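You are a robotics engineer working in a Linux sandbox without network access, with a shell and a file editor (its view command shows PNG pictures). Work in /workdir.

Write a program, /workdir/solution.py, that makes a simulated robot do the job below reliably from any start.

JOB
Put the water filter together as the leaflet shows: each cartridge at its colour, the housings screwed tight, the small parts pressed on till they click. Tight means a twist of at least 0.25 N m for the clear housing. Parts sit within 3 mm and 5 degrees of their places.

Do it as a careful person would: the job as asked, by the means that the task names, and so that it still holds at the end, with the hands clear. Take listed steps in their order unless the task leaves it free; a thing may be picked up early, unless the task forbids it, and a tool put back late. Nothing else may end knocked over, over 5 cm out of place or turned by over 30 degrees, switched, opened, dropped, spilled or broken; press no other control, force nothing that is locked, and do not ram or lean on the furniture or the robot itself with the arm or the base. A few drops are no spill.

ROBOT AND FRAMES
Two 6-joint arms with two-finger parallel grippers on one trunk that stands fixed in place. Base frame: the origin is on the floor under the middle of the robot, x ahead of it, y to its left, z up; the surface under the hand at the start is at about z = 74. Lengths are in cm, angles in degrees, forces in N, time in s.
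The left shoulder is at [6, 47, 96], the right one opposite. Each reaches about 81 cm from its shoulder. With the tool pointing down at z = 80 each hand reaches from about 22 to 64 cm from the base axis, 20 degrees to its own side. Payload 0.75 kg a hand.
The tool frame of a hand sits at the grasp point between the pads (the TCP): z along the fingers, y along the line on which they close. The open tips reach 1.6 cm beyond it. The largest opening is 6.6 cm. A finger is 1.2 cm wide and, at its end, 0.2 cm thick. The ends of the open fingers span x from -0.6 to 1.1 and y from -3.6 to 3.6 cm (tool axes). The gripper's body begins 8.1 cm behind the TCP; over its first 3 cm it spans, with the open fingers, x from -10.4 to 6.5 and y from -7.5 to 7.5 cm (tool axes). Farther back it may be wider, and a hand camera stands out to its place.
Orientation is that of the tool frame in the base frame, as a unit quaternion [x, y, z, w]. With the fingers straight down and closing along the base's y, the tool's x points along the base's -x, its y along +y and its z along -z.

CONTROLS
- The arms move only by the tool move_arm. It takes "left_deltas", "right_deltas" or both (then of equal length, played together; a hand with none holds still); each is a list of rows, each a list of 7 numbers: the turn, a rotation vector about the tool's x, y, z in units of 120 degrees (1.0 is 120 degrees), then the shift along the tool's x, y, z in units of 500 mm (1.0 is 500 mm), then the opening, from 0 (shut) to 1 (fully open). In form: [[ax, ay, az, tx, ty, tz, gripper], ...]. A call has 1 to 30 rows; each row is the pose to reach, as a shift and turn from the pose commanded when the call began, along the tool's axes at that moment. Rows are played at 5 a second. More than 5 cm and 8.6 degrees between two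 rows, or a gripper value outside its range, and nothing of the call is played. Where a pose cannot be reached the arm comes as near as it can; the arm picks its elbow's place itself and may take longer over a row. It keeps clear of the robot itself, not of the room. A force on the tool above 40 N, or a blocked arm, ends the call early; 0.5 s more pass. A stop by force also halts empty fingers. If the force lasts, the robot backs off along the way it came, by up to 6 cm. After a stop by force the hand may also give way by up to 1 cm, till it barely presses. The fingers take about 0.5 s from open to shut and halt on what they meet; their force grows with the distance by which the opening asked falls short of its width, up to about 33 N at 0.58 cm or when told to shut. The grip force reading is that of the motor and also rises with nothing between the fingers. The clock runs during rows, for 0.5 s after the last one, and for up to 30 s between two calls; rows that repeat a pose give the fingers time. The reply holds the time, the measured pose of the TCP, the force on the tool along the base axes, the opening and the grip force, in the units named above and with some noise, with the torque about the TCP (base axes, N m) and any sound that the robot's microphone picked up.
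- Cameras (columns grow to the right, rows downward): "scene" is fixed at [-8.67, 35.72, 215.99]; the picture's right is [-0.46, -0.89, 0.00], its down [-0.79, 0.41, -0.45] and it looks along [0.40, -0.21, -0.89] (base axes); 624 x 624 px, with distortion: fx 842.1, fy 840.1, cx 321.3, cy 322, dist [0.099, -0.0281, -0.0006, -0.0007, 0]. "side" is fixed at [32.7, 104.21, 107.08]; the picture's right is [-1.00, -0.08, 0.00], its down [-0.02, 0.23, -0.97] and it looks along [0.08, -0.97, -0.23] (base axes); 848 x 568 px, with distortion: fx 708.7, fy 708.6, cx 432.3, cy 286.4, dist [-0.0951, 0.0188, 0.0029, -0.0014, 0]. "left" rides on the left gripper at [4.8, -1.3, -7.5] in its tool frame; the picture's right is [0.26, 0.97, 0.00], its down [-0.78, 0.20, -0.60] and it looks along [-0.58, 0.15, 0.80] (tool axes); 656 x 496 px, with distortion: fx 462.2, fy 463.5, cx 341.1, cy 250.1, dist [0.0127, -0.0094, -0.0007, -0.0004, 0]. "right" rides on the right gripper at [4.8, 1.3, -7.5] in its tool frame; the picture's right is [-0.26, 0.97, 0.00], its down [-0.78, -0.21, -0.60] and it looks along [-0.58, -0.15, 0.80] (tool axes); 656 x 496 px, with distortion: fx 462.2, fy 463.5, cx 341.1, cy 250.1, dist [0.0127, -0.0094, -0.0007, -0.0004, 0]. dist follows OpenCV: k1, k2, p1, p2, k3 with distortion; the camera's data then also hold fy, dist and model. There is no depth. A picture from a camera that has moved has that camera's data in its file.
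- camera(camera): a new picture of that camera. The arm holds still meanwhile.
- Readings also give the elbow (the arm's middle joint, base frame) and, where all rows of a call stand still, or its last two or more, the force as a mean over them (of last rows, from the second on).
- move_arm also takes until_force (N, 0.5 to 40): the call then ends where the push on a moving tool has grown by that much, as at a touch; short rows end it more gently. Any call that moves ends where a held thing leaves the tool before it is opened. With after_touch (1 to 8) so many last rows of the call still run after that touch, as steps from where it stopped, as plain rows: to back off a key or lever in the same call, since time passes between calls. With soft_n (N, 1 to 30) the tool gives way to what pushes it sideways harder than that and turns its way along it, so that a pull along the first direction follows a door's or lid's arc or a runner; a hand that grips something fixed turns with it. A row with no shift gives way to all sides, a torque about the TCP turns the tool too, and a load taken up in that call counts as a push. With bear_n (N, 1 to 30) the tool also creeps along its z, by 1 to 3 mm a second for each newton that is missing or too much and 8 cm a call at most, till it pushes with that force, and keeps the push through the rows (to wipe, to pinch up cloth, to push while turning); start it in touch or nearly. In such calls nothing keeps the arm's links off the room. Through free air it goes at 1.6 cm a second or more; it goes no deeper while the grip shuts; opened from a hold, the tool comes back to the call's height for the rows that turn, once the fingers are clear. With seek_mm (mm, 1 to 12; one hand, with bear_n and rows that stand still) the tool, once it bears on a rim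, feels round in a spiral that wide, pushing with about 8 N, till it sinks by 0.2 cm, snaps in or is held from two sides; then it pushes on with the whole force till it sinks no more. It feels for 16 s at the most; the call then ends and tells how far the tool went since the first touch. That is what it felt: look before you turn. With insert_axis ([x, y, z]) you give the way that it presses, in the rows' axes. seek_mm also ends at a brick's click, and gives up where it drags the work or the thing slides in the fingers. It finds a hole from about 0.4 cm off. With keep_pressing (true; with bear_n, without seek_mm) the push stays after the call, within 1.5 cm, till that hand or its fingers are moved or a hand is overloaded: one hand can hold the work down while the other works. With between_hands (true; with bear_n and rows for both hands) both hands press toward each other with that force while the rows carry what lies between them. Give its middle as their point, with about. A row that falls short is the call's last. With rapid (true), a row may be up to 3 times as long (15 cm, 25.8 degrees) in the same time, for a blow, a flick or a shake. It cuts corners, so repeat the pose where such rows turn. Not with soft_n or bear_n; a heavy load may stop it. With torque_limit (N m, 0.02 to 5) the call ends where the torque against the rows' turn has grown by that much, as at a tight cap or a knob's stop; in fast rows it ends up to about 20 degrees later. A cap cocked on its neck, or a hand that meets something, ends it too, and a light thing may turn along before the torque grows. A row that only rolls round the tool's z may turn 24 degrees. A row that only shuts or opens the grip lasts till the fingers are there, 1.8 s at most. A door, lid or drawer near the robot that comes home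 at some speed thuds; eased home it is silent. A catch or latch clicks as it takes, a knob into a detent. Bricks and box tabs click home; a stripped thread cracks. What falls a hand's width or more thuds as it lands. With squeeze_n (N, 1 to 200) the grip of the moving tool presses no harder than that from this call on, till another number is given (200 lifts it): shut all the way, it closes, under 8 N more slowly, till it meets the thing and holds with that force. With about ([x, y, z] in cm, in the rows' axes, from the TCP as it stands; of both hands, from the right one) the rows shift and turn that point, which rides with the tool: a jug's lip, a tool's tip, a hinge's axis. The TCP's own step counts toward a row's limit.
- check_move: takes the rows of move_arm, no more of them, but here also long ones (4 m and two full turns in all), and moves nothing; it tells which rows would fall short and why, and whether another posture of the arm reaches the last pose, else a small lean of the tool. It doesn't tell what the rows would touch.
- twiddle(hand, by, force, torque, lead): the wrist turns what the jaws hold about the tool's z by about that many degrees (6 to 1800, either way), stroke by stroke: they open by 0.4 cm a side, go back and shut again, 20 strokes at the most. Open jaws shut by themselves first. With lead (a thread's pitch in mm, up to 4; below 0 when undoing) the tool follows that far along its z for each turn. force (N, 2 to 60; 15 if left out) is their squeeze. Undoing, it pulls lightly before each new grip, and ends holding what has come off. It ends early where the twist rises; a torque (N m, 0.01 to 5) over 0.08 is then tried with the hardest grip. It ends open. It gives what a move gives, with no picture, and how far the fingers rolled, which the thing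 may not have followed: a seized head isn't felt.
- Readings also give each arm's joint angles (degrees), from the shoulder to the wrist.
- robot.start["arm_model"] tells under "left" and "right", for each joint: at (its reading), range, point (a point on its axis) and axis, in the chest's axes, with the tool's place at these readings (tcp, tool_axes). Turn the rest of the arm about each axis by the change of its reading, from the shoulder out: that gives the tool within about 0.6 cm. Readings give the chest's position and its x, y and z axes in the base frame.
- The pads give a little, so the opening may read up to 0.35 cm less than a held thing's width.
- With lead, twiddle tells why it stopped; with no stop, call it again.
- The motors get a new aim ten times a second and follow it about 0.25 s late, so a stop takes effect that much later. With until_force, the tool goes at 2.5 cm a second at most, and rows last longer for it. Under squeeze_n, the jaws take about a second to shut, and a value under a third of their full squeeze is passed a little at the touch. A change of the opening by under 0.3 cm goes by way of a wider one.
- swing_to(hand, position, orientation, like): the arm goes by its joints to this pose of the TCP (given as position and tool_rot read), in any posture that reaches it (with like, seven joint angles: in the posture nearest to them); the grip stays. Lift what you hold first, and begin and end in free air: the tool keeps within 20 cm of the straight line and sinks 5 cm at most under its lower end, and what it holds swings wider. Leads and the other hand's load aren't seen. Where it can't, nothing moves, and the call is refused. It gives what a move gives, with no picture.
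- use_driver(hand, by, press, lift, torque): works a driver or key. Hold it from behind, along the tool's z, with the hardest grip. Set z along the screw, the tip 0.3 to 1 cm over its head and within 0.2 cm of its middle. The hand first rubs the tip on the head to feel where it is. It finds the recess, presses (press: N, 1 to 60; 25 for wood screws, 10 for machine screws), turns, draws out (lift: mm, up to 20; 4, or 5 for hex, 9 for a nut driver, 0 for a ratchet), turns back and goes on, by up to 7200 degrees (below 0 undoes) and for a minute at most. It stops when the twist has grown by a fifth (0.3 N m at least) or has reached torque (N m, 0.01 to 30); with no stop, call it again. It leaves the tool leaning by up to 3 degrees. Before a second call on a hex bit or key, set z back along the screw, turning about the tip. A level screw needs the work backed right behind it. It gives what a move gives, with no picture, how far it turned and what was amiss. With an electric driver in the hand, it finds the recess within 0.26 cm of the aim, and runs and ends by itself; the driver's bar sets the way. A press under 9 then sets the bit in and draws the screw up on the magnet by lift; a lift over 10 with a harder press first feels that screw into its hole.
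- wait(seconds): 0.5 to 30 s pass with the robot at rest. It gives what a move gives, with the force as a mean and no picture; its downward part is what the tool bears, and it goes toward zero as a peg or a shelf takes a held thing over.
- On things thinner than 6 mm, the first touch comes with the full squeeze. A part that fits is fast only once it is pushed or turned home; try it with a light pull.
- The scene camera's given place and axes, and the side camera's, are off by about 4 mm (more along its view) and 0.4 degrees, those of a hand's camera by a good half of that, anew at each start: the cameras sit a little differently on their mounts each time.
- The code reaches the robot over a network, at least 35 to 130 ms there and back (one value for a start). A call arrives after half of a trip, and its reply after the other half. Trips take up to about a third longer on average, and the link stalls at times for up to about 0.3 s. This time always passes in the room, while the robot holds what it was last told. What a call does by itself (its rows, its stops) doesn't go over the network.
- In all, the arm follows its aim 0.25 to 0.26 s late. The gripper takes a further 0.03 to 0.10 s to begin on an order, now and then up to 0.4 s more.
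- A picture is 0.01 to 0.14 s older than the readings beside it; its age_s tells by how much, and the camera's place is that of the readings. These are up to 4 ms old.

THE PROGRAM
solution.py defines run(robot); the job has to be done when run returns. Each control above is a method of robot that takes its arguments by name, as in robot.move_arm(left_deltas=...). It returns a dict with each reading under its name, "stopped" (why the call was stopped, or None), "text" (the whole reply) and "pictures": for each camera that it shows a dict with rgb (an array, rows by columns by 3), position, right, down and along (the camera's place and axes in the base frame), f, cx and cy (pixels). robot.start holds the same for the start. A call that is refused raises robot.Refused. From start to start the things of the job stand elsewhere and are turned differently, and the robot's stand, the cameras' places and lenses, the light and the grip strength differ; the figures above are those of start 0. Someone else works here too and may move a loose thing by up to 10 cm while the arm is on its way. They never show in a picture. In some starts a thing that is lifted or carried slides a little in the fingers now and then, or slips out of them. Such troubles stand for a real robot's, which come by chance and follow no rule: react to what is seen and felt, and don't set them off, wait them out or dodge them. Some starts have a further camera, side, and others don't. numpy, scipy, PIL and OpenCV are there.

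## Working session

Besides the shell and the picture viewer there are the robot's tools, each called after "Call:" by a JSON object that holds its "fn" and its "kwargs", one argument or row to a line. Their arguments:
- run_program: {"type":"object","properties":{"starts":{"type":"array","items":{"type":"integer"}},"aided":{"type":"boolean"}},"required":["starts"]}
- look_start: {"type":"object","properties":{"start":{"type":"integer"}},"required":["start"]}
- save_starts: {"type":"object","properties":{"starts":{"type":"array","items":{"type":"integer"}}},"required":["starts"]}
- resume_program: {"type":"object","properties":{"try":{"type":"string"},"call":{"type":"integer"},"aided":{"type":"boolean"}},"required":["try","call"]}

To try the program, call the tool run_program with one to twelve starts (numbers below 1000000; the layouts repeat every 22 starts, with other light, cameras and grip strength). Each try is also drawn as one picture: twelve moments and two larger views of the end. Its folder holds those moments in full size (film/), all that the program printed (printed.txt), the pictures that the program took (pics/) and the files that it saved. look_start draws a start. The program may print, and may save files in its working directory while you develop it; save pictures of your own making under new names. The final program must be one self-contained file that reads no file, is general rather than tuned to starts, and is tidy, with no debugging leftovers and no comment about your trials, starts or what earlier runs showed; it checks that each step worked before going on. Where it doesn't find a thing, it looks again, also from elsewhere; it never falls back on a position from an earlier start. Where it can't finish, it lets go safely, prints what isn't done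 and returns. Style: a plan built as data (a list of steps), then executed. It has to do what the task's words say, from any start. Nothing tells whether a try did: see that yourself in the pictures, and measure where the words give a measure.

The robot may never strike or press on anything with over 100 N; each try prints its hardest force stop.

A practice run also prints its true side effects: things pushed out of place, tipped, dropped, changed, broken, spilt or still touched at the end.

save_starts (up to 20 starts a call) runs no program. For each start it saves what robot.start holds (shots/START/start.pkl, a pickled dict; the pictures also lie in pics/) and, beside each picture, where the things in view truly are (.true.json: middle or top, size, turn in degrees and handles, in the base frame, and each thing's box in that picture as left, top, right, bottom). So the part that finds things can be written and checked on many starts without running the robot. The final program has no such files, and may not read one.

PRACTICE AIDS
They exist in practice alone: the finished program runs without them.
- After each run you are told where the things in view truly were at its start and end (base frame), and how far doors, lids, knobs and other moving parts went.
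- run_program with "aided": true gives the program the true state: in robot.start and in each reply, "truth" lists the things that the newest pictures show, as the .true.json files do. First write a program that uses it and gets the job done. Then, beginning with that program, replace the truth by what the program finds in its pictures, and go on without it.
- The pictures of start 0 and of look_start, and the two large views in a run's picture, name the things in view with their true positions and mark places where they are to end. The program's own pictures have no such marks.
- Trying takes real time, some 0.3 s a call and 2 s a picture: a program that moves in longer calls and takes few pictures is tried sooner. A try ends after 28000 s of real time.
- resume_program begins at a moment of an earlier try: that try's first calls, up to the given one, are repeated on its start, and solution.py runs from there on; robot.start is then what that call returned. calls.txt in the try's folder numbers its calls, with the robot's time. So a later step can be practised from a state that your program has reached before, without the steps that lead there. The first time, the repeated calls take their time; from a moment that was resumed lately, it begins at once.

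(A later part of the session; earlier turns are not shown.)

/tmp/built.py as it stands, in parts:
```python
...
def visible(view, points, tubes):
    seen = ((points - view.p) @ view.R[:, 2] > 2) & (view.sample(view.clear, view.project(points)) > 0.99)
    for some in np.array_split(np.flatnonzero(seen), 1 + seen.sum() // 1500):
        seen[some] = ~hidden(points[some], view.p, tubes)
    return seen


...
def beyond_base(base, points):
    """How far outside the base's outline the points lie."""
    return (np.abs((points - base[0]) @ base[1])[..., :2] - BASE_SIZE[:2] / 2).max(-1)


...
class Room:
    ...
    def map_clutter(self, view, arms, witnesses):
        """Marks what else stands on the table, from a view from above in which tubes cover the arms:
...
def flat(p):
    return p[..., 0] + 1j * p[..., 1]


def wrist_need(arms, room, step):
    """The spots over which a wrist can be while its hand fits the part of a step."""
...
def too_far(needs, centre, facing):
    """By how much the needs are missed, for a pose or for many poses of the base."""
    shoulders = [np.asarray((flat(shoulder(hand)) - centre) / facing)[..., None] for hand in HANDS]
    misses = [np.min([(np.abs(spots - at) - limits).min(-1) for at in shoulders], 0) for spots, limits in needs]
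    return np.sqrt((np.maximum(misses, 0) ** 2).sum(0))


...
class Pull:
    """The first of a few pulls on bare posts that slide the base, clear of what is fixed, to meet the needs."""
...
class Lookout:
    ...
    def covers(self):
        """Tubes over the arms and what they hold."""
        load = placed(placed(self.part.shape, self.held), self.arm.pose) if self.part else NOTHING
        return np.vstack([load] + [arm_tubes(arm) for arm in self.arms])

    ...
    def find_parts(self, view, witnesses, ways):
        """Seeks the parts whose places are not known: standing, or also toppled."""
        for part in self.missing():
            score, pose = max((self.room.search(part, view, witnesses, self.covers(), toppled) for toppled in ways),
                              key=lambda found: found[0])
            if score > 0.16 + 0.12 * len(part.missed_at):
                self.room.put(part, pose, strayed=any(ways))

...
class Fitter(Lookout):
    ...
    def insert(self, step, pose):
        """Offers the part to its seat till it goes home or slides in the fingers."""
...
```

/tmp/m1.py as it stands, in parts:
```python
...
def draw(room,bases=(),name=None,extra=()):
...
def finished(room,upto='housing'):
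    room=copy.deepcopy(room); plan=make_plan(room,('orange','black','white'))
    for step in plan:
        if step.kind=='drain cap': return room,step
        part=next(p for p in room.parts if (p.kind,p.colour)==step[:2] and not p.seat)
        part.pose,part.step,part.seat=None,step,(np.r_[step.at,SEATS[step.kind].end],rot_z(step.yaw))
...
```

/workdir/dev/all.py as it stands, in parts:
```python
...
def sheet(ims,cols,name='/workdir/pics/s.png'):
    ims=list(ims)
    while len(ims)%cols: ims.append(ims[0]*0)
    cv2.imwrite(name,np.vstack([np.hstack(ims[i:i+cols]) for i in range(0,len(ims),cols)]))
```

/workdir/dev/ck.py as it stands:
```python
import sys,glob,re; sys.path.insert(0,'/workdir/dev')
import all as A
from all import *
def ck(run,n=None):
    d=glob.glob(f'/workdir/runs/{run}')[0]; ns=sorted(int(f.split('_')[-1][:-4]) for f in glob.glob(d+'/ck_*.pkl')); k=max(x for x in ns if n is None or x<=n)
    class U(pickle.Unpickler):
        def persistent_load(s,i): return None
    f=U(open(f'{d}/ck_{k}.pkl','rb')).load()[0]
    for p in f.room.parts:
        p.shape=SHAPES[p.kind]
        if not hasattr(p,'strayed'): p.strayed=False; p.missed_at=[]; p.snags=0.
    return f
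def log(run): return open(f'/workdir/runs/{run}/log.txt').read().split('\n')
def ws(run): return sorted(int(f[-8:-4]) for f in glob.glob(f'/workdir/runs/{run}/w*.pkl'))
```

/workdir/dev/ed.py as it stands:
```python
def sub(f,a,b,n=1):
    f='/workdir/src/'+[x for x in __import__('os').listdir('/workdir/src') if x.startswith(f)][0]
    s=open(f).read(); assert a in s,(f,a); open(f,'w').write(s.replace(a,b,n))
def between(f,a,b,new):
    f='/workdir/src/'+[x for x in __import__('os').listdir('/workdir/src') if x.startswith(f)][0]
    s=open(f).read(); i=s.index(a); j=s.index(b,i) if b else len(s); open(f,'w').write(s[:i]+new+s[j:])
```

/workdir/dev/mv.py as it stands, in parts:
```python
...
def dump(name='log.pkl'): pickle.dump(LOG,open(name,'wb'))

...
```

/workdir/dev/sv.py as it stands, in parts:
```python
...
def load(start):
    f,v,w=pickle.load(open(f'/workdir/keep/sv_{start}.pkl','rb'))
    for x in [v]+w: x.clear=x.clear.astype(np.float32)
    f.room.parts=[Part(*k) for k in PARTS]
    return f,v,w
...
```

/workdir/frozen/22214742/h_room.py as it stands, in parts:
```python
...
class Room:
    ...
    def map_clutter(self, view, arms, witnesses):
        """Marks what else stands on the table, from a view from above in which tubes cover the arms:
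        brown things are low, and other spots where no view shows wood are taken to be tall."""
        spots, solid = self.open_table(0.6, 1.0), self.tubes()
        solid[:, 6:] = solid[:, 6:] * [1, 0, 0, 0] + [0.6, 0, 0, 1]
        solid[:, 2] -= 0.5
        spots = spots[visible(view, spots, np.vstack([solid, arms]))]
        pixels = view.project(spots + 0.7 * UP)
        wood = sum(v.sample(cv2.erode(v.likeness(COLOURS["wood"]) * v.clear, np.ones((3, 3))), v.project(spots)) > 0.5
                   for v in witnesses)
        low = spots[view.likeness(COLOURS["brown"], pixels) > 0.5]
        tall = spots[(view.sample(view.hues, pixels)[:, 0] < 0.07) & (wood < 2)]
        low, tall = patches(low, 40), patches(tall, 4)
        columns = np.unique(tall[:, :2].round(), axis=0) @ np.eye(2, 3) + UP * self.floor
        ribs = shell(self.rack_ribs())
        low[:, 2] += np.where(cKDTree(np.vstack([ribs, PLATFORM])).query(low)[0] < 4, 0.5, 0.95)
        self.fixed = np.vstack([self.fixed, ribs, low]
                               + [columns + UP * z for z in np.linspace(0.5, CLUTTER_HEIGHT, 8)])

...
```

```bash
cd /workdir && cat > /tmp/e3.py <<'E'
import sys; sys.path.insert(0,'dev')
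from ed import *
sub('h','''        spots = spots[visible(view, spots, np.vstack([solid, arms]))]
''','''        over_base = spots + (view.p - spots) * BASE_SIZE[2] / (view.p[2] - self.floor)
        spots = spots[visible(view, spots, np.vstack([solid, arms])) & (beyond_base(self.base, over_base) > 0.8)]
''')
E
python /tmp/e3.py; dev/py dev/sv.py 033_start134 033_start135 033_start137 033_start141 033_start151 2>&1 | tail -3
cat > /tmp/m2.py <<'E'
import sys; sys.path.insert(0,'/tmp')
from m1 import *
from sv import load
ims=[]
for s in map(int,sys.argv[1:]):
    f,v,w=load(s); f.find_parts(v,w,[False]); f.room.map_clutter(v,f.covers(),w); pickle.dump(f,open(f'/tmp/f_{s}.pkl','wb'))
    room,step=finished(f.room); need=wrist_need(f.arms,room,step); t=time.time(); p=Pull(f.arms,room,[need])
    print(s,too_far([need],flat(room.base[0]),flat(room.base[1][:,0])),p.missed,len(need[0]),time.time()-t)
    ims.append(draw(room,[p.bases[-1]],extra=[room.base[0]+room.base[1]@[z.real,z.imag,0] for z in need[0][1:]]))
sheet(ims,2)
E
ls keep | tr '\n' ' '; dev/py /tmp/m2.py 134 135 137 90
```

```text
room_0.pkl room_1.pkl room_11.pkl room_2.pkl room_4.pkl room_67.pkl room_77.pkl room_78.pkl room_8.pkl room_9.pkl src_029 sv_104.pkl sv_106.pkl sv_108.pkl sv_109.pkl sv_134.pkl sv_135.pkl sv_137.pkl sv_141.pkl sv_151.pkl sv_44.pkl sv_46.pkl sv_50.pkl sv_51.pkl sv_52.pkl sv_53.pkl sv_54.pkl sv_57.pkl sv_59.pkl sv_61.pkl sv_67.pkl sv_68.pkl sv_69.pkl sv_70.pkl sv_71.pkl sv_77.pkl sv_78.pkl sv_80.pkl sv_82.pkl sv_85.pkl sv_90.pkl sv_91.pkl sv_92.pkl sv_93.pkl sv_97.pkl sv_99.pkl 134 7.933461567446116 0.0 194 0.7975423336029053
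135 7.833080565543675 0.0 180 0.6824698448181152
137 8.638621863698347 0.0 173 0.6751358509063721
90 7.809722707268101 0.0 194 0.8210649490356445
```

View /workdir/pics/s.png

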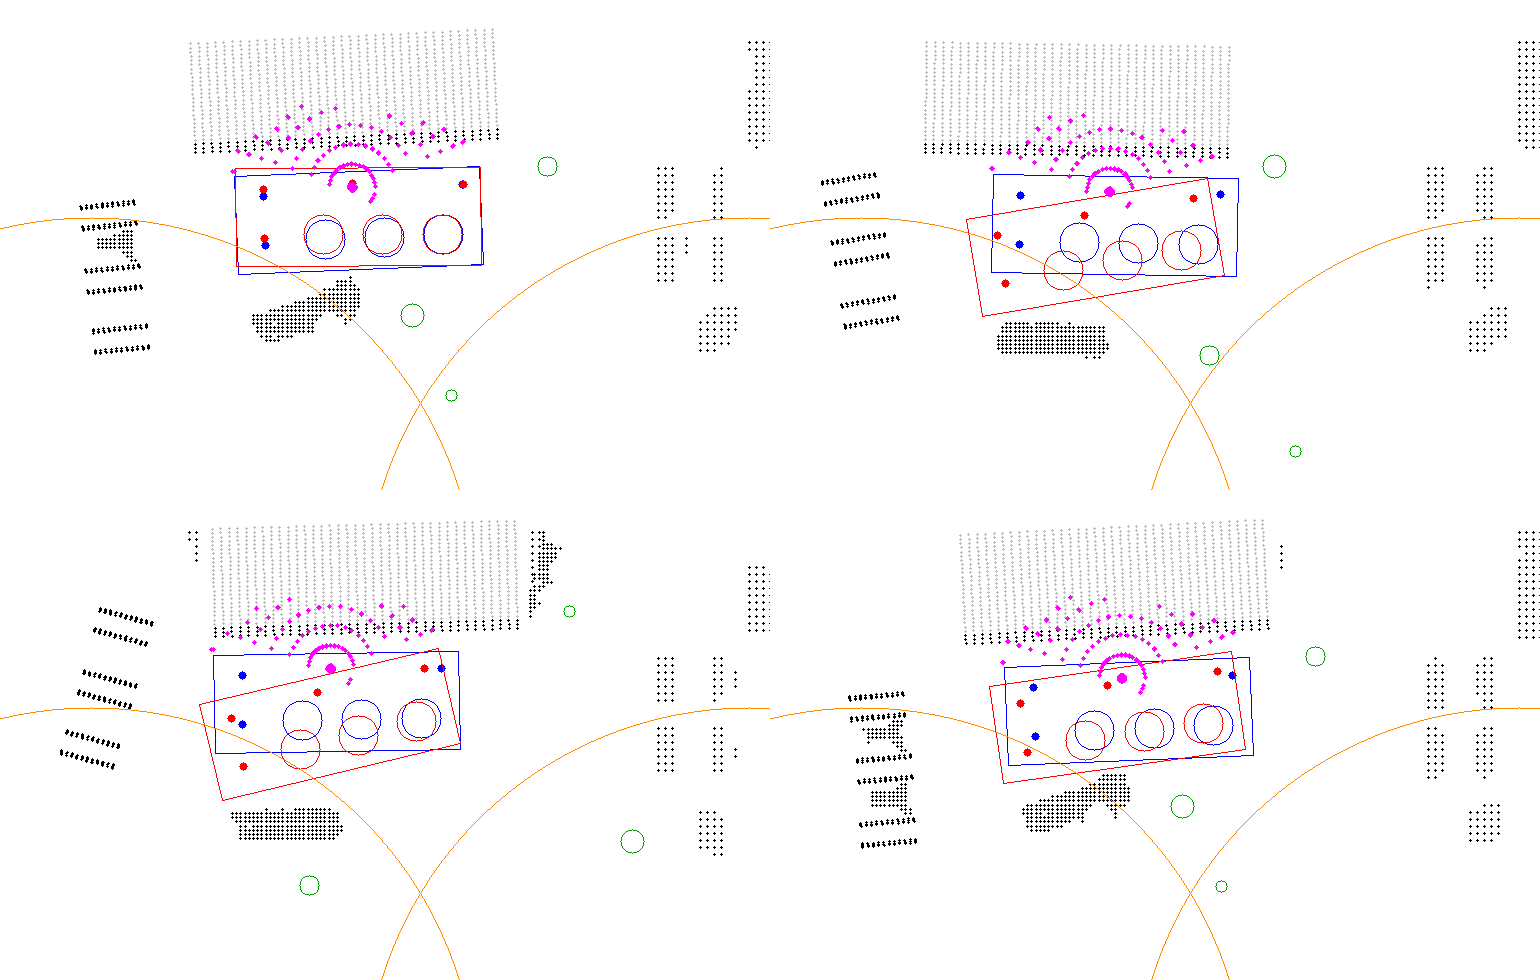

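```bash
cd /workdir; grep -n over_base src/h_room.py; for s in 135 141 151; do echo "=== $s"; grep -n -B9 -A7 "TROUBLE a pose\|TROUBLE there is no\|sits amiss" runs/033_start$s/log.txt | cut -c1-165; done
```

```text
153:        over_base = spots + (view.p - spots) * BASE_SIZE[2] / (view.p[2] - self.floor)
154:        spots = spots[visible(view, spots, np.vstack([solid, arms])) & (beyond_base(self.base, over_base) > 0.8)]
=== 135
379- 856 in hand [0.06 0.02 -0.01] [0.07 0.00 0.07] 0.58 1
380- 856 next stop 1.38 [64.29 -4.56 77.43] True
381- 859 in hand [-0.01 -0.01 0.03] [0.40 0.00 0.36] 0.61 1
382- 865 offer [0.00 0.00 0.00] [-0.04 -0.05 0.52] 1.10 [-4.10 -1.60 1.50]
383-   [867 t=1602.1] heard: snap
384- 867 press 4 [-0.06 0.01 0.02] [1.10 1.20 7.80] snap
385-   [870 t=1606.1] heard: pop
386- 874 base [-0.04 -0.02 0.00] -0.10 0.61
387- 874 seated green elbow [-0.03 0.06 0.03] [-0.00 0.00 -3.21] 0.71 0.62
388: 874 TROUBLE the green elbow sits amiss
389- 879 pick green elbow [64.16 -4.61 77.46] right 2.30 55 160 5.70 True
390- 883 locate green elbow [0.00 -0.02 -0.00] [-0.27 0.19 0.41] 0.69 0.64 0.98
391- 884 room to grasp 1.25
392- 887 locate green elbow [-0.01 0.00 0.03] [0.16 0.16 -0.50] 0.65 0.60 0.98
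393- 887 room to grasp 1.23
394- 889 come to grasp [0.01 0.30 0.04] [-0.02 0.10 0.17]
395- 892 at grasp [-0.06 0.07 0.04] [-0.11 0.11 0.21] [-2.70 -1.60 1.50] 0.93
--
440- 989 next stop 6.52 [60.18 15.95 77.52] True
441- 992 in hand [0.01 -0.00 -0.01] [0.00 0.00 -0.00] 0.62 1
442- 994 offer [0.00 0.00 0.00] [0.09 0.07 0.58] 1.10 [3.50 0.30 8.50]
443- 996 press 4 [0.17 0.23 0.49] [4.40 -0.90 16.40] 
444- 997 press 8 [0.25 0.57 0.37] [8.70 -3.00 21.20] 
445- 998 press 12 [0.33 0.89 0.25] [10.40 -3.70 29.20] 
446- 999 press 16 [0.38 1.16 0.20] [8.60 -4.90 35.70] 
447-1000 in hand [-0.46 0.02 -0.09] [-3.29 -21.37 1.87] 0.37 1
448-1000 home? [0.34 0.82 0.52] [-0.03 0.26 0.96]
449:1001 TROUBLE a pose is out of reach
450-1005 next stop 11.88 [32.00 19.00 73.81] False
451-1010 in hand [-0.67 -0.06 0.45] [5.02 -17.69 -0.52] 0.67 2
452-1010 next stop 11.85 [32.00 19.00 73.81] False
453-1013 in hand [-0.00 0.00 0.00] [0.00 0.00 0.00] 0.56 1
454-1016 set down [0.05 -0.14 0.28] [-2.30 1.40 13.70]
455-1019 pick yellow drain cap [32.05 18.86 73.81] left 1.70 48 110 7.05 True
456-1021 locate yellow drain cap [-0.02 -0.08 0.02] [0.00 -0.00 0.00] 0.63 0.76 1.00
=== 141
64- 126 room to grasp 6.76
65- 129 locate red seal [-0.06 0.01 0.07] [0.00 -0.00 -0.00] 0.82 0.74 1.00
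66- 129 room to grasp 6.78
67- 131 come to grasp [-0.04 -0.16 0.03] [-0.62 0.29 -0.24]
68- 133 at grasp [-0.11 -0.09 -0.05] [-0.12 0.26 0.28] [-4.00 0.00 1.60] 0.99
69- 134 closed 5.69 5.86 [-0.13 0.01 -0.03] [0.26 0.44 0.29]
70- 136 in hand [-0.16 0.01 -0.11] [-1.53 2.82 2.32] 0.77 1
71- 136 next stop 4.53 [61.43 -2.80 77.06] True
72- 139 in hand [0.04 -0.01 -0.06] [-0.00 0.00 0.00] 0.72 1
73: 139 TROUBLE a pose is out of reach
74- 143 next stop 71.21 [44.01 46.02 73.94] False
75- 146 in hand [0.00 0.01 -0.02] [0.00 0.00 -0.00] 0.78 1
76- 149 set down [0.19 0.04 0.24] [1.70 -0.70 7.80]
77- 152 pick red seal [44.20 46.06 73.94] left 0.19 55 230 8.78 True
78- 156 any slant 0.60 0.90
79- 156 locate red seal [0.00 -0.00 -0.20] [-6.76 4.76 -9.86] 0.90 0.93 1.00
80- 157 pick red seal [61.55 24.37 75.12] left 0.19 55 280 9.02 True
=== 151
391- 865 press 12 [-0.09 0.03 0.03] [12.10 -11.70 10.70] snap
392- 872 base [-0.05 -0.05 0.04] 0.31 0.60
393- 872 seated black knob [-0.04 -0.03 0.01] [-0.00 0.00 -0.00] 0.66 0.67
394-== checkpoint 872 t=1509.1 real=1970 ('spout', 'chrome', (13.5, 3.0), 0) mem=309 cpu=159
395-== checkpoint 872 t=1509.1 real=1970 ('spout', 'chrome', (13.5, 3.0), 0) mem=309 cpu=159
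396- 872 pick chrome spout [40.40 -31.10 74.16] right 5.40 72 160 5.60 True
397- 877 base [0.01 0.01 0.02] 0.11 0.61
398- 881 locate chrome spout [-0.66 -0.17 -0.09] [0.00 0.00 -5.45] 0.57 0.49 1.00
399- 882 room to grasp 8.63
400: 883 TROUBLE there is no clear way
401- 888 pick chrome spout [39.74 -31.27 74.07] right 5.40 -50 300 6.38 True
402- 892 locate chrome spout [0.02 -0.02 0.00] [-0.00 0.00 0.02] 0.61 0.55 1.00
403- 893 room to grasp 2.38
404- 897 locate chrome spout [-0.01 -0.01 0.01] [-0.00 0.00 -0.10] 0.55 0.37 0.42
405- 897 room to grasp 2.37
406- 899 come to grasp [-0.16 0.00 0.10] [-0.19 -0.00 -0.19]
407- 902 at grasp [-0.07 0.03 -0.08] [-0.07 0.30 0.22] [4.20 2.00 -1.80] 0.85
```

```bash
cd /workdir && sed -n 350,372p runs/033_start137/log.txt | cut -c1-165; echo ...; sed -n 463,586p runs/033_start137/log.txt | cut -c1-165 | grep -v "room to grasp\|come to grasp\|closed"
```

```text
 794 seated clear housing [0.00 -0.02 -0.01] [-0.65 0.09 -0.00] 0.61 0.50
== checkpoint 794 t=1400.4 real=1881 ('elbow', 'green', (-15.0, -4.6), 180) mem=322 cpu=160
 794 too far 3.11 0.00 left (13.50 -4.00) 26 [-3.00 0.00 0.00]
 803 pull 0.30 [0.00 -0.30 -0.02] [-0.59 -0.53 0.48] 0.43 [16.40 -0.70 -0.40] 0.69
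 804 pull 0.90 [0.00 -0.40 -0.01] [-0.97 -1.16 0.98] 1.40 [17.10 -1.00 0.70] 0.69
 805 pull 1.50 [0.00 -0.47 -0.03] [-1.08 -1.80 1.45] 2.22 [17.60 1.90 1.70] 0.69
 806 pull 2.10 [0.00 -0.50 -0.03] [-1.01 -1.86 1.25] 2.80 [17.00 1.60 1.10] 0.69
 813 base [-0.06 0.36 0.00] -1.08 0.56
 813 too far 4.18 0.00 left (13.50 -4.00) 34 [3.83 -3.21 0.00]
 820 pull 0.30 [-0.31 -0.37 -0.01] [0.50 0.35 -0.57] 0.19 [-18.40 12.60 8.30] 0.67
 821 pull 0.90 [-0.52 -0.62 -0.02] [1.61 0.71 -2.20] 1.13 [-16.00 12.90 4.10] 0.67
 822 pull 1.50 [-0.68 -0.81 -0.04] [2.20 0.91 -3.33] 1.97 [-14.00 12.80 -1.00] 0.67
 823 pull 2.10 [-0.80 -0.95 -0.06] [2.68 1.07 -3.64] 2.59 [-13.40 13.50 -0.60] 0.67
 830 base [0.56 0.87 0.02] 0.07 0.56
 830 too far 2.54 0.00 right (-15.00 -4.60) 61 [-3.00 0.00 0.00]
 835 base [0.09 0.08 -0.03] -0.24 0.58
 844 pull 0.30 [0.00 0.01 -0.10] [0.59 0.32 -0.57] 0.19 [14.50 1.40 -1.60] 0.98
 845 pull 0.90 [0.00 0.16 -0.07] [0.67 0.46 -1.08] 0.81 [14.30 -2.60 -0.30] 0.98
 846 pull 1.50 [0.00 0.25 -0.06] [0.90 0.48 -1.49] 1.50 [15.10 -4.50 1.60] 0.97
   [847 t=1491.6] stops so far: 1 | stopped in row 2 (right hand): the arm was blocked; the commanded pose is now the measured one
 847 pull 2.10 [0.00 0.26 -0.08] [1.05 0.18 -1.59] 1.98 [-1.10 0.00 1.30] 0.97
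   [848 t=1493.0] stops so far: 1
 848 pull 2.70 [0.00 0.42 -0.04] [0.50 0.98 -1.40] 2.55 [16.30 -4.10 2.30] 0.97
...
 926 seated green elbow [-0.08 0.11 0.11] [-0.00 0.00 -0.10] 0.67 0.62
== checkpoint 926 t=1623.8 real=2166 ('drain cap', 'yellow', (0.8, -4.8), 0) mem=322 cpu=199
 926 too far 9.16 0.00 left (13.50 3.00) 26 [-5.00 0.00 0.00]
   [927 t=1630.4] stops so far: 3
   [928 t=1634.3] stops so far: 3
   [930 t=1637.4] stops so far: 3
 931 base [0.03 -0.02 0.10] -0.08 0.60
   [932 t=1639.2] stops so far: 3
   [933 t=1641.6] stops so far: 3
   [935 t=1643.7] stops so far: 3
   [936 t=1644.7] stops so far: 3
   [937 t=1645.7] stops so far: 3
   [938 t=1647.1] stops so far: 3
   [939 t=1648.1] stops so far: 3
   [940 t=1649.1] stops so far: 3
 940 pull 0.30 [0.00 -0.24 0.06] [-0.55 -0.51 1.04] 0.51 [15.30 -2.00 0.10] 1.17
   [941 t=1650.1] stops so far: 3
 941 pull 0.90 [0.00 -0.25 0.08] [-0.71 -1.20 1.29] 1.44 [16.00 0.70 1.00] 1.17
   [942 t=1651.1] stops so far: 3
 942 pull 1.50 [0.00 -0.13 0.11] [-0.95 -2.20 1.69] 2.53 [15.30 2.20 3.50] 1.18
   [943 t=1652.1] stops so far: 3
 943 pull 2.10 [0.00 -0.10 0.09] [-0.94 -1.98 2.01] 3.06 [16.60 1.60 1.60] 1.18
   [944 t=1653.0] stops so far: 3
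 944 pull 2.70 [0.00 -0.09 0.10] [-0.92 -1.92 1.93] 3.60 [16.30 1.30 1.30] 1.18
   [945 t=1654.0] stops so far: 3
 945 pull 3.30 [0.00 -0.04 0.09] [-0.95 -1.87 2.06] 4.33 [16.30 1.30 2.80] 1.18
   [946 t=1655.0] stops so far: 3
 946 pull 3.90 [0.00 0.05 0.12] [-0.88 -1.98 2.08] 4.94 [15.80 1.50 1.60] 1.18
   [947 t=1657.2] stops so far: 3
   [948 t=1658.2] stops so far: 3
   [949 t=1659.8] stops so far: 3
   [950 t=1662.0] stops so far: 3
   [952 t=1665.2] stops so far: 3
 953 base [-0.18 -0.44 0.06] -1.54 0.60
 953 too far 3.52 0.23 left (13.50 -4.00) 26 [-2.30 1.93 0.00]
   [954 t=1668.5] stops so far: 3
   [955 t=1673.1] stops so far: 3
   [957 t=1675.2] stops so far: 3
   [958 t=1676.2] stops so far: 3
   [959 t=1677.2] stops so far: 3
   [960 t=1678.6] stops so far: 3
   [961 t=1679.6] stops so far: 3
   [962 t=1680.6] stops so far: 3
 962 pull 0.30 [-0.04 -0.05 -0.04] [-2.65 0.91 1.97] 0.44 [14.50 -12.60 -0.20] 0.70
   [963 t=1681.6] stops so far: 3
 963 pull 0.90 [0.07 0.08 -0.03] [-4.35 0.50 3.65] 1.61 [9.10 -12.60 1.50] 0.70
   [964 t=1682.6] stops so far: 3
 964 pull 1.50 [0.05 0.06 -0.01] [-5.30 0.51 4.21] 2.23 [13.80 -16.10 2.70] 0.70
   [965 t=1683.6] stops so far: 3
 965 pull 2.10 [0.09 0.11 0.03] [-5.71 0.64 4.80] 2.95 [14.30 -15.10 2.70] 0.70
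   [966 t=1686.4] stops so far: 3
   [967 t=1687.4] stops so far: 3
   [968 t=1689.0] stops so far: 3
   [969 t=1690.8] stops so far: 3
   [971 t=1694.0] stops so far: 3
 972 base [-0.29 -0.32 -0.02] -0.58 0.63
== checkpoint 972 t=1694.0 real=2250 ('drain cap', 'yellow', (0.8, -4.8), 0) mem=322 cpu=206
 972 pick yellow drain cap [74.68 -21.30 74.38] right 1.70 48 20 17.78 False
   [973 t=1701.5] stops so far: 3
   [974 t=1705.9] stops so far: 3
 975 locate yellow drain cap [0.15 0.16 0.00] [0.00 -0.00 -0.00] 0.56 0.70 1.00
   [977 t=1707.3] stops so far: 3
   [978 t=1710.1] stops so far: 3
 979 locate yellow drain cap [-0.36 -0.05 0.25] [-0.00 -0.00 0.00] 0.62 0.67 1.00
   [980 t=1711.4] stops so far: 3
   [981 t=1713.2] stops so far: 3
 982 at grasp [0.08 0.04 -0.10] [0.13 0.02 -0.06] [-6.70 -2.30 1.80] 1.00
   [983 t=1714.4] stops so far: 3
   [984 t=1716.0] stops so far: 3
 985 in hand [0.03 0.01 0.01] [0.00 -0.00 -0.00] 0.61 1
 985 next stop 12.06 [36.50 -5.00 74.38] False
   [986 t=1723.4] stops so far: 3
 988 in hand [-0.01 -0.01 0.01] [0.00 -0.00 -0.00] 0.63 1
   [989 t=1725.7] stops so far: 3
   [990 t=1727.3] stops so far: 3
   [991 t=1728.7] stops so far: 3
 991 set down [0.17 -0.06 -0.09] [-0.30 -0.70 6.10]
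   [992 t=1729.7] stops so far: 3
   [993 t=1731.0] stops so far: 3
   [994 t=1732.8] stops so far: 3
 994 pick yellow drain cap [36.67 -5.06 74.38] left 1.70 55 110 6.87 True
   [995 t=1738.1] stops so far: 3
   [996 t=1741.4] stops so far: 3
 997 locate yellow drain cap [-0.01 0.06 -0.01] [-0.00 -0.00 0.00] 0.63 0.69 1.00
   [999 t=1742.7] stops so far: 3
   [1000 t=1747.5] stops so far: 3
1001 locate yellow drain cap [0.07 -0.08 -0.06] [-0.00 -0.00 0.00] 0.59 0.67 1.00
   [1002 t=1748.7] stops so far: 3
   [1003 t=1750.5] stops so far: 3
   [1004 t=1751.5] stops so far: 3
1005 at grasp [-0.02 -0.05 0.09] [-0.39 0.08 0.11] [-4.00 2.60 2.50] 0.89
   [1006 t=1753.1] stops so far: 3
   [1007 t=1754.7] stops so far: 3
1008 in hand [0.06 0.00 -0.02] [-0.00 -0.00 0.00] 0.66 1
1008 next stop 3.80 [60.67 13.87 78.04] True
   [1009 t=1760.1] stops so far: 3
1011 in hand [0.00 -0.00 0.01] [-0.00 -0.00 0.00] 0.69 1
   [1012 t=1762.4] stops so far: 3
   [1013 t=1763.4] stops so far: 3
   [1014 t=1764.4] stops so far: 3
   [1015 t=1765.4] stops so far: 3
   [1016 t=1766.4] stops so far: 3
   [1017 t=1768.2] stops so far: 3
1017 offer [0.00 0.00 0.00] [0.07 0.05 0.54] 1.10 [-6.00 2.50 0.80]
   [1018 t=1769.6] stops so far: 3
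   [1019 t=1771.0] heard: snap | stops so far: 3
1019 press 4 [0.07 0.09 0.02] [1.60 -2.20 10.90] snap
   [1020 t=1772.2] stops so far: 3
   [1021 t=1774.0] stops so far: 3
   [1022 t=1775.8] stops so far: 3
   [1023 t=1779.7] stops so far: 3
   [1025 t=1784.3] stops so far: 3
1026 base [0.04 -0.05 -0.02] -0.04 0.42
1026 seated yellow drain cap [0.01 0.04 0.03] [-0.00 -0.00 0.00] 0.62 0.70
== checkpoint 1026 t=1784.3 real=2345 ('knob', 'black', (13.5, -4.0), 0) mem=322 cpu=217
== checkpoint 1026 t=1784.3 real=2345 ('knob', 'black', (13.5, -4.0), 0) mem=322 cpu=217
```

```bash
cd /workdir && grep -n "stopped in" runs/033_start*/log.txt | grep -v "torque grew" | cut -c1-190; grep -v "^   \[.*stops so far: [0-9]$" runs/033_start137/log.txt | sed -n 368,410p | cut -c1-165; sed -n 845,850p runs/033_start137/calls.txt | cut -c1-400
```

```text
runs/033_start135/log.txt:240:   [491 t=818.4] heard: thud | stopped in row 13 (right hand): the held thing left the tool; the commanded pose is now the measured one
runs/033_start137/log.txt:369:   [847 t=1491.6] stops so far: 1 | stopped in row 2 (right hand): the arm was blocked; the commanded pose is now the measured one
runs/033_start137/log.txt:373:   [849 t=1493.7] stops so far: 2 | stopped in row 1 (right hand): the arm was blocked; the commanded pose is now the measured one
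runs/033_start137/log.txt:375:   [850 t=1495.5] stops so far: 3 | stopped in row 4 (right hand): the arm was blocked; the commanded pose is now the measured one
runs/033_start150/log.txt:162:   [309 t=506.0] stopped in row 8 (right hand): the held thing left the tool; the commanded pose is now the measured one
runs/033_start150/log.txt:302:   [618 t=1051.9] stopped in row 8 (right hand): the held thing left the tool; the commanded pose is now the measured one
 846 pull 1.50 [0.00 0.25 -0.06] [0.90 0.48 -1.49] 1.50 [15.10 -4.50 1.60] 0.97
   [847 t=1491.6] stops so far: 1 | stopped in row 2 (right hand): the arm was blocked; the commanded pose is now the measured one
 847 pull 2.10 [0.00 0.26 -0.08] [1.05 0.18 -1.59] 1.98 [-1.10 0.00 1.30] 0.97
 848 pull 2.70 [0.00 0.42 -0.04] [0.50 0.98 -1.40] 2.55 [16.30 -4.10 2.30] 0.97
   [849 t=1493.7] stops so far: 2 | stopped in row 1 (right hand): the arm was blocked; the commanded pose is now the measured one
 849 pull 3.30 [0.00 0.37 -0.06] [0.48 0.83 -1.31] 2.56 [2.70 2.20 0.30] 0.97
   [850 t=1495.5] stops so far: 3 | stopped in row 4 (right hand): the arm was blocked; the commanded pose is now the measured one
 850 pull 3.90 [0.00 0.56 -0.03] [0.46 0.57 -0.92] 3.63 [0.10 1.20 1.00] 0.97
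 857 base [-0.49 -0.50 -0.09] -0.16 0.46
== checkpoint 857 t=1506.2 real=2019 ('elbow', 'green', (-15.0, -4.6), 180) mem=322 cpu=171
 857 pick green elbow [44.60 5.48 74.38] right 1.80 26 340 7.61 False
 863 locate green elbow [0.01 0.11 -0.10] [0.00 -0.00 5.56] 0.63 0.69 1.00
 864 room to grasp 2.72
 867 locate green elbow [0.00 -0.00 0.01] [-0.00 -0.00 0.94] 0.63 0.64 1.00
 867 room to grasp 2.66
 869 come to grasp [-0.09 0.08 -0.02] [-0.02 0.07 -0.13]
 870 at grasp [-0.09 0.08 -0.02] [-0.02 0.07 -0.13] [-2.50 -5.10 1.00] 0.91
 871 closed 2.26 2.34 [-0.03 0.11 0.02] [0.24 -0.00 -0.01]
 873 in hand [-0.03 -0.02 0.05] [0.62 0.69 0.17] 0.62 1
 873 next stop 7.59 [36.50 -5.00 74.38] False
 876 in hand [0.00 -0.00 0.01] [0.02 -0.00 0.04] 0.61 1
 879 set down [-0.17 0.12 -0.16] [0.70 -0.10 1.10]
 882 pick green elbow [36.33 -4.88 74.38] right 2.30 48 160 2.48 True
 886 locate green elbow [-0.07 0.03 -0.25] [0.00 0.00 -0.71] 0.59 0.67 1.00
 887 room to grasp 5.49
 890 locate green elbow [-0.09 -0.09 0.13] [-0.00 -0.00 0.34] 0.49 0.60 1.00
 890 room to grasp 5.80
 892 come to grasp [-0.17 -0.02 -0.10] [0.14 0.42 -0.04]
 894 at grasp [-0.08 -0.05 0.03] [0.20 0.34 0.10] [1.40 0.10 1.50] 0.92
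 895 closed 2.24 2.34 [0.00 -0.06 0.11] [-0.00 0.24 0.09]
 897 in hand [0.01 0.01 0.01] [0.48 0.00 0.44] 0.63 1
 897 next stop 0.74 [63.18 -4.48 77.99] True
 900 in hand [-0.02 -0.01 0.03] [0.50 0.00 0.45] 0.60 1
 902 offer [0.00 0.00 0.00] [0.28 0.10 1.25] 1.10 [-4.30 -2.90 6.10]
 905 in hand [0.00 0.01 0.00] [-0.14 -0.00 -0.12] 0.55 1
 911 offer [0.08 0.00 0.00] [0.33 0.15 1.26] 1.10 [-4.40 -2.60 7.40]
 914 in hand [0.01 0.00 -0.01] [-0.03 -0.00 -0.02] 0.54 1
 917 offer [-0.07 0.07 0.00] [-0.00 0.06 0.55] 1.10 [-2.80 -3.20 2.20]
 919 press 4 [-0.05 -0.03 0.07] [2.80 1.80 10.30] snap
 926 base [-0.01 -0.02 0.01] 0.09 0.42
 926 seated green elbow [-0.08 0.11 0.11] [-0.00 0.00 -0.10] 0.67 0.62
== checkpoint 926 t=1623.8 real=2166 ('drain cap', 'yellow', (0.8, -4.8), 0) mem=322 cpu=199
 926 too far 9.16 0.00 left (13.50 3.00) 26 [-5.00 0.00 0.00]
845 1489.5 s move_arm
846 1490.5 s move_arm
847 1491.6 s move_arm
848 1493.0 s move_arm
849 1493.7 s move_arm
850 1495.5 s move_arm
```

```bash
cd /workdir && cat src/a_kin.py; sed -n 418,470p runs/033_start135/log.txt | cut -c1-150 | grep -v "room to\|come to\|closed"; sed -n 40,100p runs/033_start141/log.txt | cut -c1-150 | grep -v "room to\|come to\|closed"
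```

```text
import collections
import contextlib
import copy
import functools
import itertools

import cv2
import numpy as np
from scipy.linalg import block_diag
from scipy.sparse import coo_matrix
from scipy.sparse.csgraph import connected_components
from scipy.spatial import cKDTree
from scipy.spatial.transform import Rotation

# ---------------------------------------------------------------- kinematics
# Lengths are in cm, angles in degrees, forces in N. A pose is (position, rotation matrix).

TABLE = 74.0
UP = np.array([0.0, 0.0, 1.0])
ORIGIN = (np.zeros(3), np.eye(3))
HANDS = ("left", "right")
UPPER_ARM, ARM_CRANK, FOREARM, TOOL_LENGTH = 30.594, 11.31, 30.0, 20.0
JOINT_LOW = np.array([-150.0, -60.0, 22.0, -160.0, 8.0, -165.0])
JOINT_HIGH = np.array([150.0, 68.0, 160.0, 160.0, 122.0, 165.0])
JOINT_STOP = np.array([170.0, 69.8, 168.0, 170.0, 126.0, 169.8])
JOINT_STIFFNESS = np.array([43.0, 265.0, 227.0, 10.0, 37.0, 10.4])  # N m per rad
FULL_OPENING = 6.6


def rot_z(a):
    c, s = np.cos(np.radians(a)), np.sin(np.radians(a))
    return np.array([[c, -s, 0], [s, c, 0], [0, 0, 1]])


def rot_y(a):
    c, s = np.cos(np.radians(a)), np.sin(np.radians(a))
    return np.array([[c, 0, s], [0, 1, 0], [-s, 0, c]])


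def rot_vec(v):
    return cv2.Rodrigues(np.radians(np.asarray(v, float)))[0]


def turn_of(R):
    return Rotation.from_matrix(R).as_rotvec(degrees=True)


def norm(v):
    return np.linalg.norm(v, axis=-1)


def wrap(a):
    return (a + 180.0) % 360.0 - 180.0


def bearing(v):
    return np.degrees(np.arctan2(v[1], v[0]))


def heading(a):
    return rot_z(a)[:, 0]


def tool_rot(azimuth, tilt=0.0):
    """Fingers down, then swung up by tilt toward the azimuth; they close level, the camera is below."""
    return rot_z(azimuth) @ rot_y(180.0 - tilt)


def shoulder(hand):
    return np.array([6.0, 47.0 if hand == "left" else -47.0, 96.0])


def reach_to(points):
    """How far out from the nearer shoulder the points lie."""
    return np.min([norm((points - shoulder(hand))[..., :2]) for hand in HANDS], 0)


def chain(hand, q):
    """The tool's pose, and a point and the axis of each joint."""
    s = shoulder(hand)
    waist = rot_z(q[0])
    elbow = s + UPPER_ARM * (waist @ rot_y(q[1] + ARM_CRANK))[:, 2]
    fore = waist @ rot_y(q[1] + q[2])
    wrist = elbow + FOREARM * fore[:, 2]
    rolled = fore @ rot_z(q[3])
    bent = rolled @ rot_y(q[4])
    R = bent @ rot_z(q[5])
    points = np.array([s, s, elbow, wrist, wrist, wrist])
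    axes = np.array([UP, waist[:, 1], waist[:, 1], fore[:, 2], rolled[:, 1], bent[:, 2]])
    return wrist + TOOL_LENGTH * R[:, 2], R, points, axes


def forward(hand, q):
    return chain(hand, q)[:2]


def jacobian(hand, q):
    """Shift (cm) and turn (rad) of the tool for one radian of each joint."""
    p, _, points, axes = chain(hand, q)
    return np.vstack([np.cross(axes, p - points).T, axes.T])


def inverse(hand, p, R):
    """Joint angles for a pose or for a stack of poses; NaN where the arm is too short."""
    x, y, z = np.moveaxis(p - TOOL_LENGTH * R[..., 2] - shoulder(hand), -1, 0)
    cosine = (x * x + y * y + z * z - UPPER_ARM ** 2 - FOREARM ** 2) / (2 * UPPER_ARM * FOREARM)
    bend, waist = np.arccos(np.where(np.abs(cosine) <= 1, cosine, np.nan)), np.arctan2(y, x)
    lean = np.arctan2(np.hypot(x, y), z) - np.arctan2(FOREARM * np.sin(bend), UPPER_ARM + FOREARM * cosine)
    c0, s0, c, s = np.cos(waist), np.sin(waist), np.cos(lean + bend), np.sin(lean + bend)
    M = np.moveaxis([[c0 * c, s0 * c, -s], [-s0, c0, 0 * c], [c0 * s, s0 * s, c]], (0, 1), (-2, -1)) @ R
    angles = [waist, lean, bend, np.arctan2(M[..., 1, 2], M[..., 0, 2]), np.arccos(np.clip(M[..., 2, 2], -1, 1)),
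              np.arctan2(M[..., 2, 1], -M[..., 2, 0])]
    return np.degrees(np.stack(angles, -1)) + [0, -ARM_CRANK, ARM_CRANK, 0, 0, 0]


def strain(q):
    """How awkward postures are: stretched, near the joints' limits or twisted; infinite out of range."""
    near = np.maximum(1 - np.minimum(q - JOINT_LOW, JOINT_HIGH - q) / [15, 5, 16, 30, 16, 30], 0)
    stretched = np.maximum(52 - q[..., 2], 0) / 14
    cost = 2 * (near ** 2).sum(-1) + stretched ** 2 + 0.4 * np.sin(np.radians(q[..., 3])) ** 2
    return np.where(((q >= JOINT_LOW) & (q <= JOINT_HIGH)).all(-1), cost, np.inf)


class Trouble(Exception):
    """A step did not work as it should."""
 945 pick yellow drain cap [27.45 -15.00 73.81] right 1.30 18 180 12.32 False
 948 locate yellow drain cap [-0.30 -1.65 -0.00] [-0.00 -0.00 0.00] 0.23 0.42 1.00
 951 locate yellow drain cap [0.13 -0.46 0.19] [-0.00 -0.00 -0.00] 0.65 0.76 1.00
 956 locate yellow drain cap [0.01 0.10 0.01] [0.00 -0.00 -0.00] 0.49 0.61 1.00
 960 at grasp [-0.06 0.05 0.04] [0.11 0.14 -0.16] [-3.20 -1.80 0.50] 0.90
 963 in hand [0.12 0.02 -0.05] [0.00 -0.00 -0.00] 0.58 1
 963 next stop 12.15 [27.50 8.50 73.81] False
 967 in hand [0.00 -0.01 -0.02] [0.34 -1.19 -0.10] 0.73 1
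 972 set down [-0.02 0.19 0.20] [1.80 3.90 6.70]
 975 pick yellow drain cap [27.48 8.69 73.81] left 1.70 41 340 6.77 True
 978 locate yellow drain cap [-0.05 -0.02 0.01] [0.00 0.00 -0.00] 0.57 0.76 1.00
 982 locate yellow drain cap [-0.03 0.16 0.21] [-0.00 -0.00 -0.00] 0.69 0.63 1.00
 986 at grasp [-0.08 0.01 0.08] [0.00 0.42 -0.04] [-0.60 -0.10 0.70] 1.00
 989 in hand [0.00 -0.02 -0.09] [-0.16 -2.18 0.13] 0.70 1
 989 next stop 6.52 [60.18 15.95 77.52] True
 992 in hand [0.01 -0.00 -0.01] [0.00 0.00 -0.00] 0.62 1
 994 offer [0.00 0.00 0.00] [0.09 0.07 0.58] 1.10 [3.50 0.30 8.50]
 996 press 4 [0.17 0.23 0.49] [4.40 -0.90 16.40] 
 997 press 8 [0.25 0.57 0.37] [8.70 -3.00 21.20] 
 998 press 12 [0.33 0.89 0.25] [10.40 -3.70 29.20] 
 999 press 16 [0.38 1.16 0.20] [8.60 -4.90 35.70] 
1000 in hand [-0.46 0.02 -0.09] [-3.29 -21.37 1.87] 0.37 1
1000 home? [0.34 0.82 0.52] [-0.03 0.26 0.96]
1001 TROUBLE a pose is out of reach
1005 next stop 11.88 [32.00 19.00 73.81] False
1010 in hand [-0.67 -0.06 0.45] [5.02 -17.69 -0.52] 0.67 2
1010 next stop 11.85 [32.00 19.00 73.81] False
1013 in hand [-0.00 0.00 0.00] [0.00 0.00 0.00] 0.56 1
1016 set down [0.05 -0.14 0.28] [-2.30 1.40 13.70]
1019 pick yellow drain cap [32.05 18.86 73.81] left 1.70 48 110 7.05 True
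1021 locate yellow drain cap [-0.02 -0.08 0.02] [0.00 -0.00 0.00] 0.63 0.76 1.00
1025 locate yellow drain cap [-0.03 0.04 0.15] [-0.00 -0.00 -0.00] 0.61 0.68 1.00
1028 at grasp [-0.04 0.13 -0.04] [0.59 -0.18 0.12] [-0.70 -0.80 0.90] 1.00
1031 in hand [0.00 -0.02 -0.02] [-0.00 -0.00 0.00] 0.60 1
1031 next stop 5.06 [60.18 15.95 77.52] True
1035 in hand [0.01 0.02 0.04] [0.00 -0.00 -0.00] 0.58 1
1041 offer [0.00 0.00 0.00] [0.01 0.00 0.42] 1.10 [-5.50 1.20 0.80]
   [1043 t=1890.1] heard: snap
1043 press 4 [0.11 0.01 -0.14] [7.90 -4.10 10.60] snap
1050 base [0.03 0.01 0.02] -0.23 0.48
1050 seated yellow drain cap [-0.01 0.02 -0.10] [0.00 0.00 -0.00] 0.73 0.64
  80 at grasp [-0.02 0.10 0.01] [0.05 -0.09 -0.02] [-2.50 -2.80 1.10] 0.97
  83 in hand [0.01 0.00 0.00] [0.00 0.00 -0.00] 0.51 1
  83 next stop 0.10 [27.50 -24.50 73.52] False
  86 in hand [0.01 -0.01 -0.01] [-0.00 0.00 0.00] 0.53 1
  89 set down [0.09 0.02 0.29] [-2.30 -3.40 18.40]
  92 too far 6.78 0.12 right (0.80 -4.80) 34 [-4.60 -3.86 0.00]
  96 base [-0.01 -0.04 -0.05] -0.22 0.78
 103 pull 0.30 [0.07 -0.09 -0.13] [-0.96 -1.12 0.78] 0.48 [16.40 11.40 -0.70] 0.81
 104 pull 0.90 [0.19 -0.23 -0.11] [-1.34 -1.97 1.63] 1.49 [15.30 12.10 1.00] 0.81
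 105 pull 1.50 [0.27 -0.32 -0.14] [-1.60 -2.64 2.70] 2.28 [12.60 10.70 1.60] 0.81
 106 pull 2.10 [0.30 -0.36 -0.14] [-1.57 -2.55 2.81] 2.81 [15.10 14.90 2.90] 0.81
 107 pull 2.70 [0.36 -0.42 -0.15] [-1.66 -2.60 2.78] 3.38 [15.70 13.40 1.20] 0.81
 108 pull 3.30 [0.38 -0.45 -0.16] [-1.74 -2.73 2.83] 3.96 [15.60 14.70 3.30] 0.81
 109 pull 3.90 [0.42 -0.50 -0.16] [-1.74 -2.69 2.91] 4.58 [16.10 13.80 2.00] 0.81
 110 pull 4.50 [0.46 -0.55 -0.16] [-1.86 -2.74 2.74] 5.12 [14.30 13.40 2.50] 0.81
 111 pull 5.10 [0.48 -0.58 -0.15] [-1.98 -2.81 2.88] 5.76 [14.80 14.80 3.30] 0.81
 118 base [-0.21 0.70 0.01] -0.30 0.77
 118 early ()
== checkpoint 118 t=189.9 real=257 ('seal', 'red', (-12.0, 2.5), 0) mem=332 cpu=29
 118 pick red seal [52.30 22.80 75.12] left 0.19 55 250 7.80 True
 123 base [0.18 -0.15 -0.08] 0.54 0.76
 125 locate red seal [0.20 0.14 0.02] [0.00 0.00 -0.00] 0.85 0.84 1.00
 129 locate red seal [-0.06 0.01 0.07] [0.00 -0.00 -0.00] 0.82 0.74 1.00
 133 at grasp [-0.11 -0.09 -0.05] [-0.12 0.26 0.28] [-4.00 0.00 1.60] 0.99
 136 in hand [-0.16 0.01 -0.11] [-1.53 2.82 2.32] 0.77 1
 136 next stop 4.53 [61.43 -2.80 77.06] True
 139 in hand [0.04 -0.01 -0.06] [-0.00 0.00 0.00] 0.72 1
 139 TROUBLE a pose is out of reach
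 143 next stop 71.21 [44.01 46.02 73.94] False
 146 in hand [0.00 0.01 -0.02] [0.00 0.00 -0.00] 0.78 1
 149 set down [0.19 0.04 0.24] [1.70 -0.70 7.80]
 152 pick red seal [44.20 46.06 73.94] left 0.19 55 230 8.78 True
 156 any slant 0.60 0.90
 156 locate red seal [0.00 -0.00 -0.20] [-6.76 4.76 -9.86] 0.90 0.93 1.00
 157 pick red seal [61.55 24.37 75.12] left 0.19 55 280 9.02 True
 159 locate red seal [-0.17 0.14 0.01] [0.00 0.00 -0.00] 0.85 0.83 1.00
 163 locate red seal [-0.02 -0.00 0.03] [0.00 0.00 0.00] 0.78 0.72 1.00
 166 at grasp [-0.04 0.02 -0.01] [-0.46 0.29 0.31] [-3.60 0.90 2.10] 1.00
 169 in hand [-0.15 0.02 -0.07] [-5.23 0.33 0.32] 0.75 1
 169 next stop 3.44 [61.43 -2.80 77.06] True
 172 in hand [0.03 -0.01 -0.03] [0.00 0.00 -0.00] 0.69 1
 183 in hand [0.02 -0.00 -0.07] [0.00 0.00 -0.00] 0.61 1
 183 seal at [0.02 -0.03 0.95] [-0.00 -0.00 1.00] [-9.50 8.30 4.30] 180
 190 base [0.01 -0.01 -0.01] -0.03 0.77
 190 seated red seal [-0.00 -0.01 0.03] [-0.63 0.24 -0.00] 0.78 0.92
== checkpoint 190 t=329.8 real=410 ('seal', 'red', (-3.5, 2.5), 0) mem=332 cpu=65
 190 pick red seal [70.32 25.95 75.12] left 0.19 41 310 12.13 False
 192 locate red seal [-0.09 0.11 -0.02] [0.00 0.00 -0.00] 0.90 0.93 1.00
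 196 locate red seal [0.05 0.01 -0.02] [0.00 -0.00 -0.00] 0.76 0.72 1.00
```

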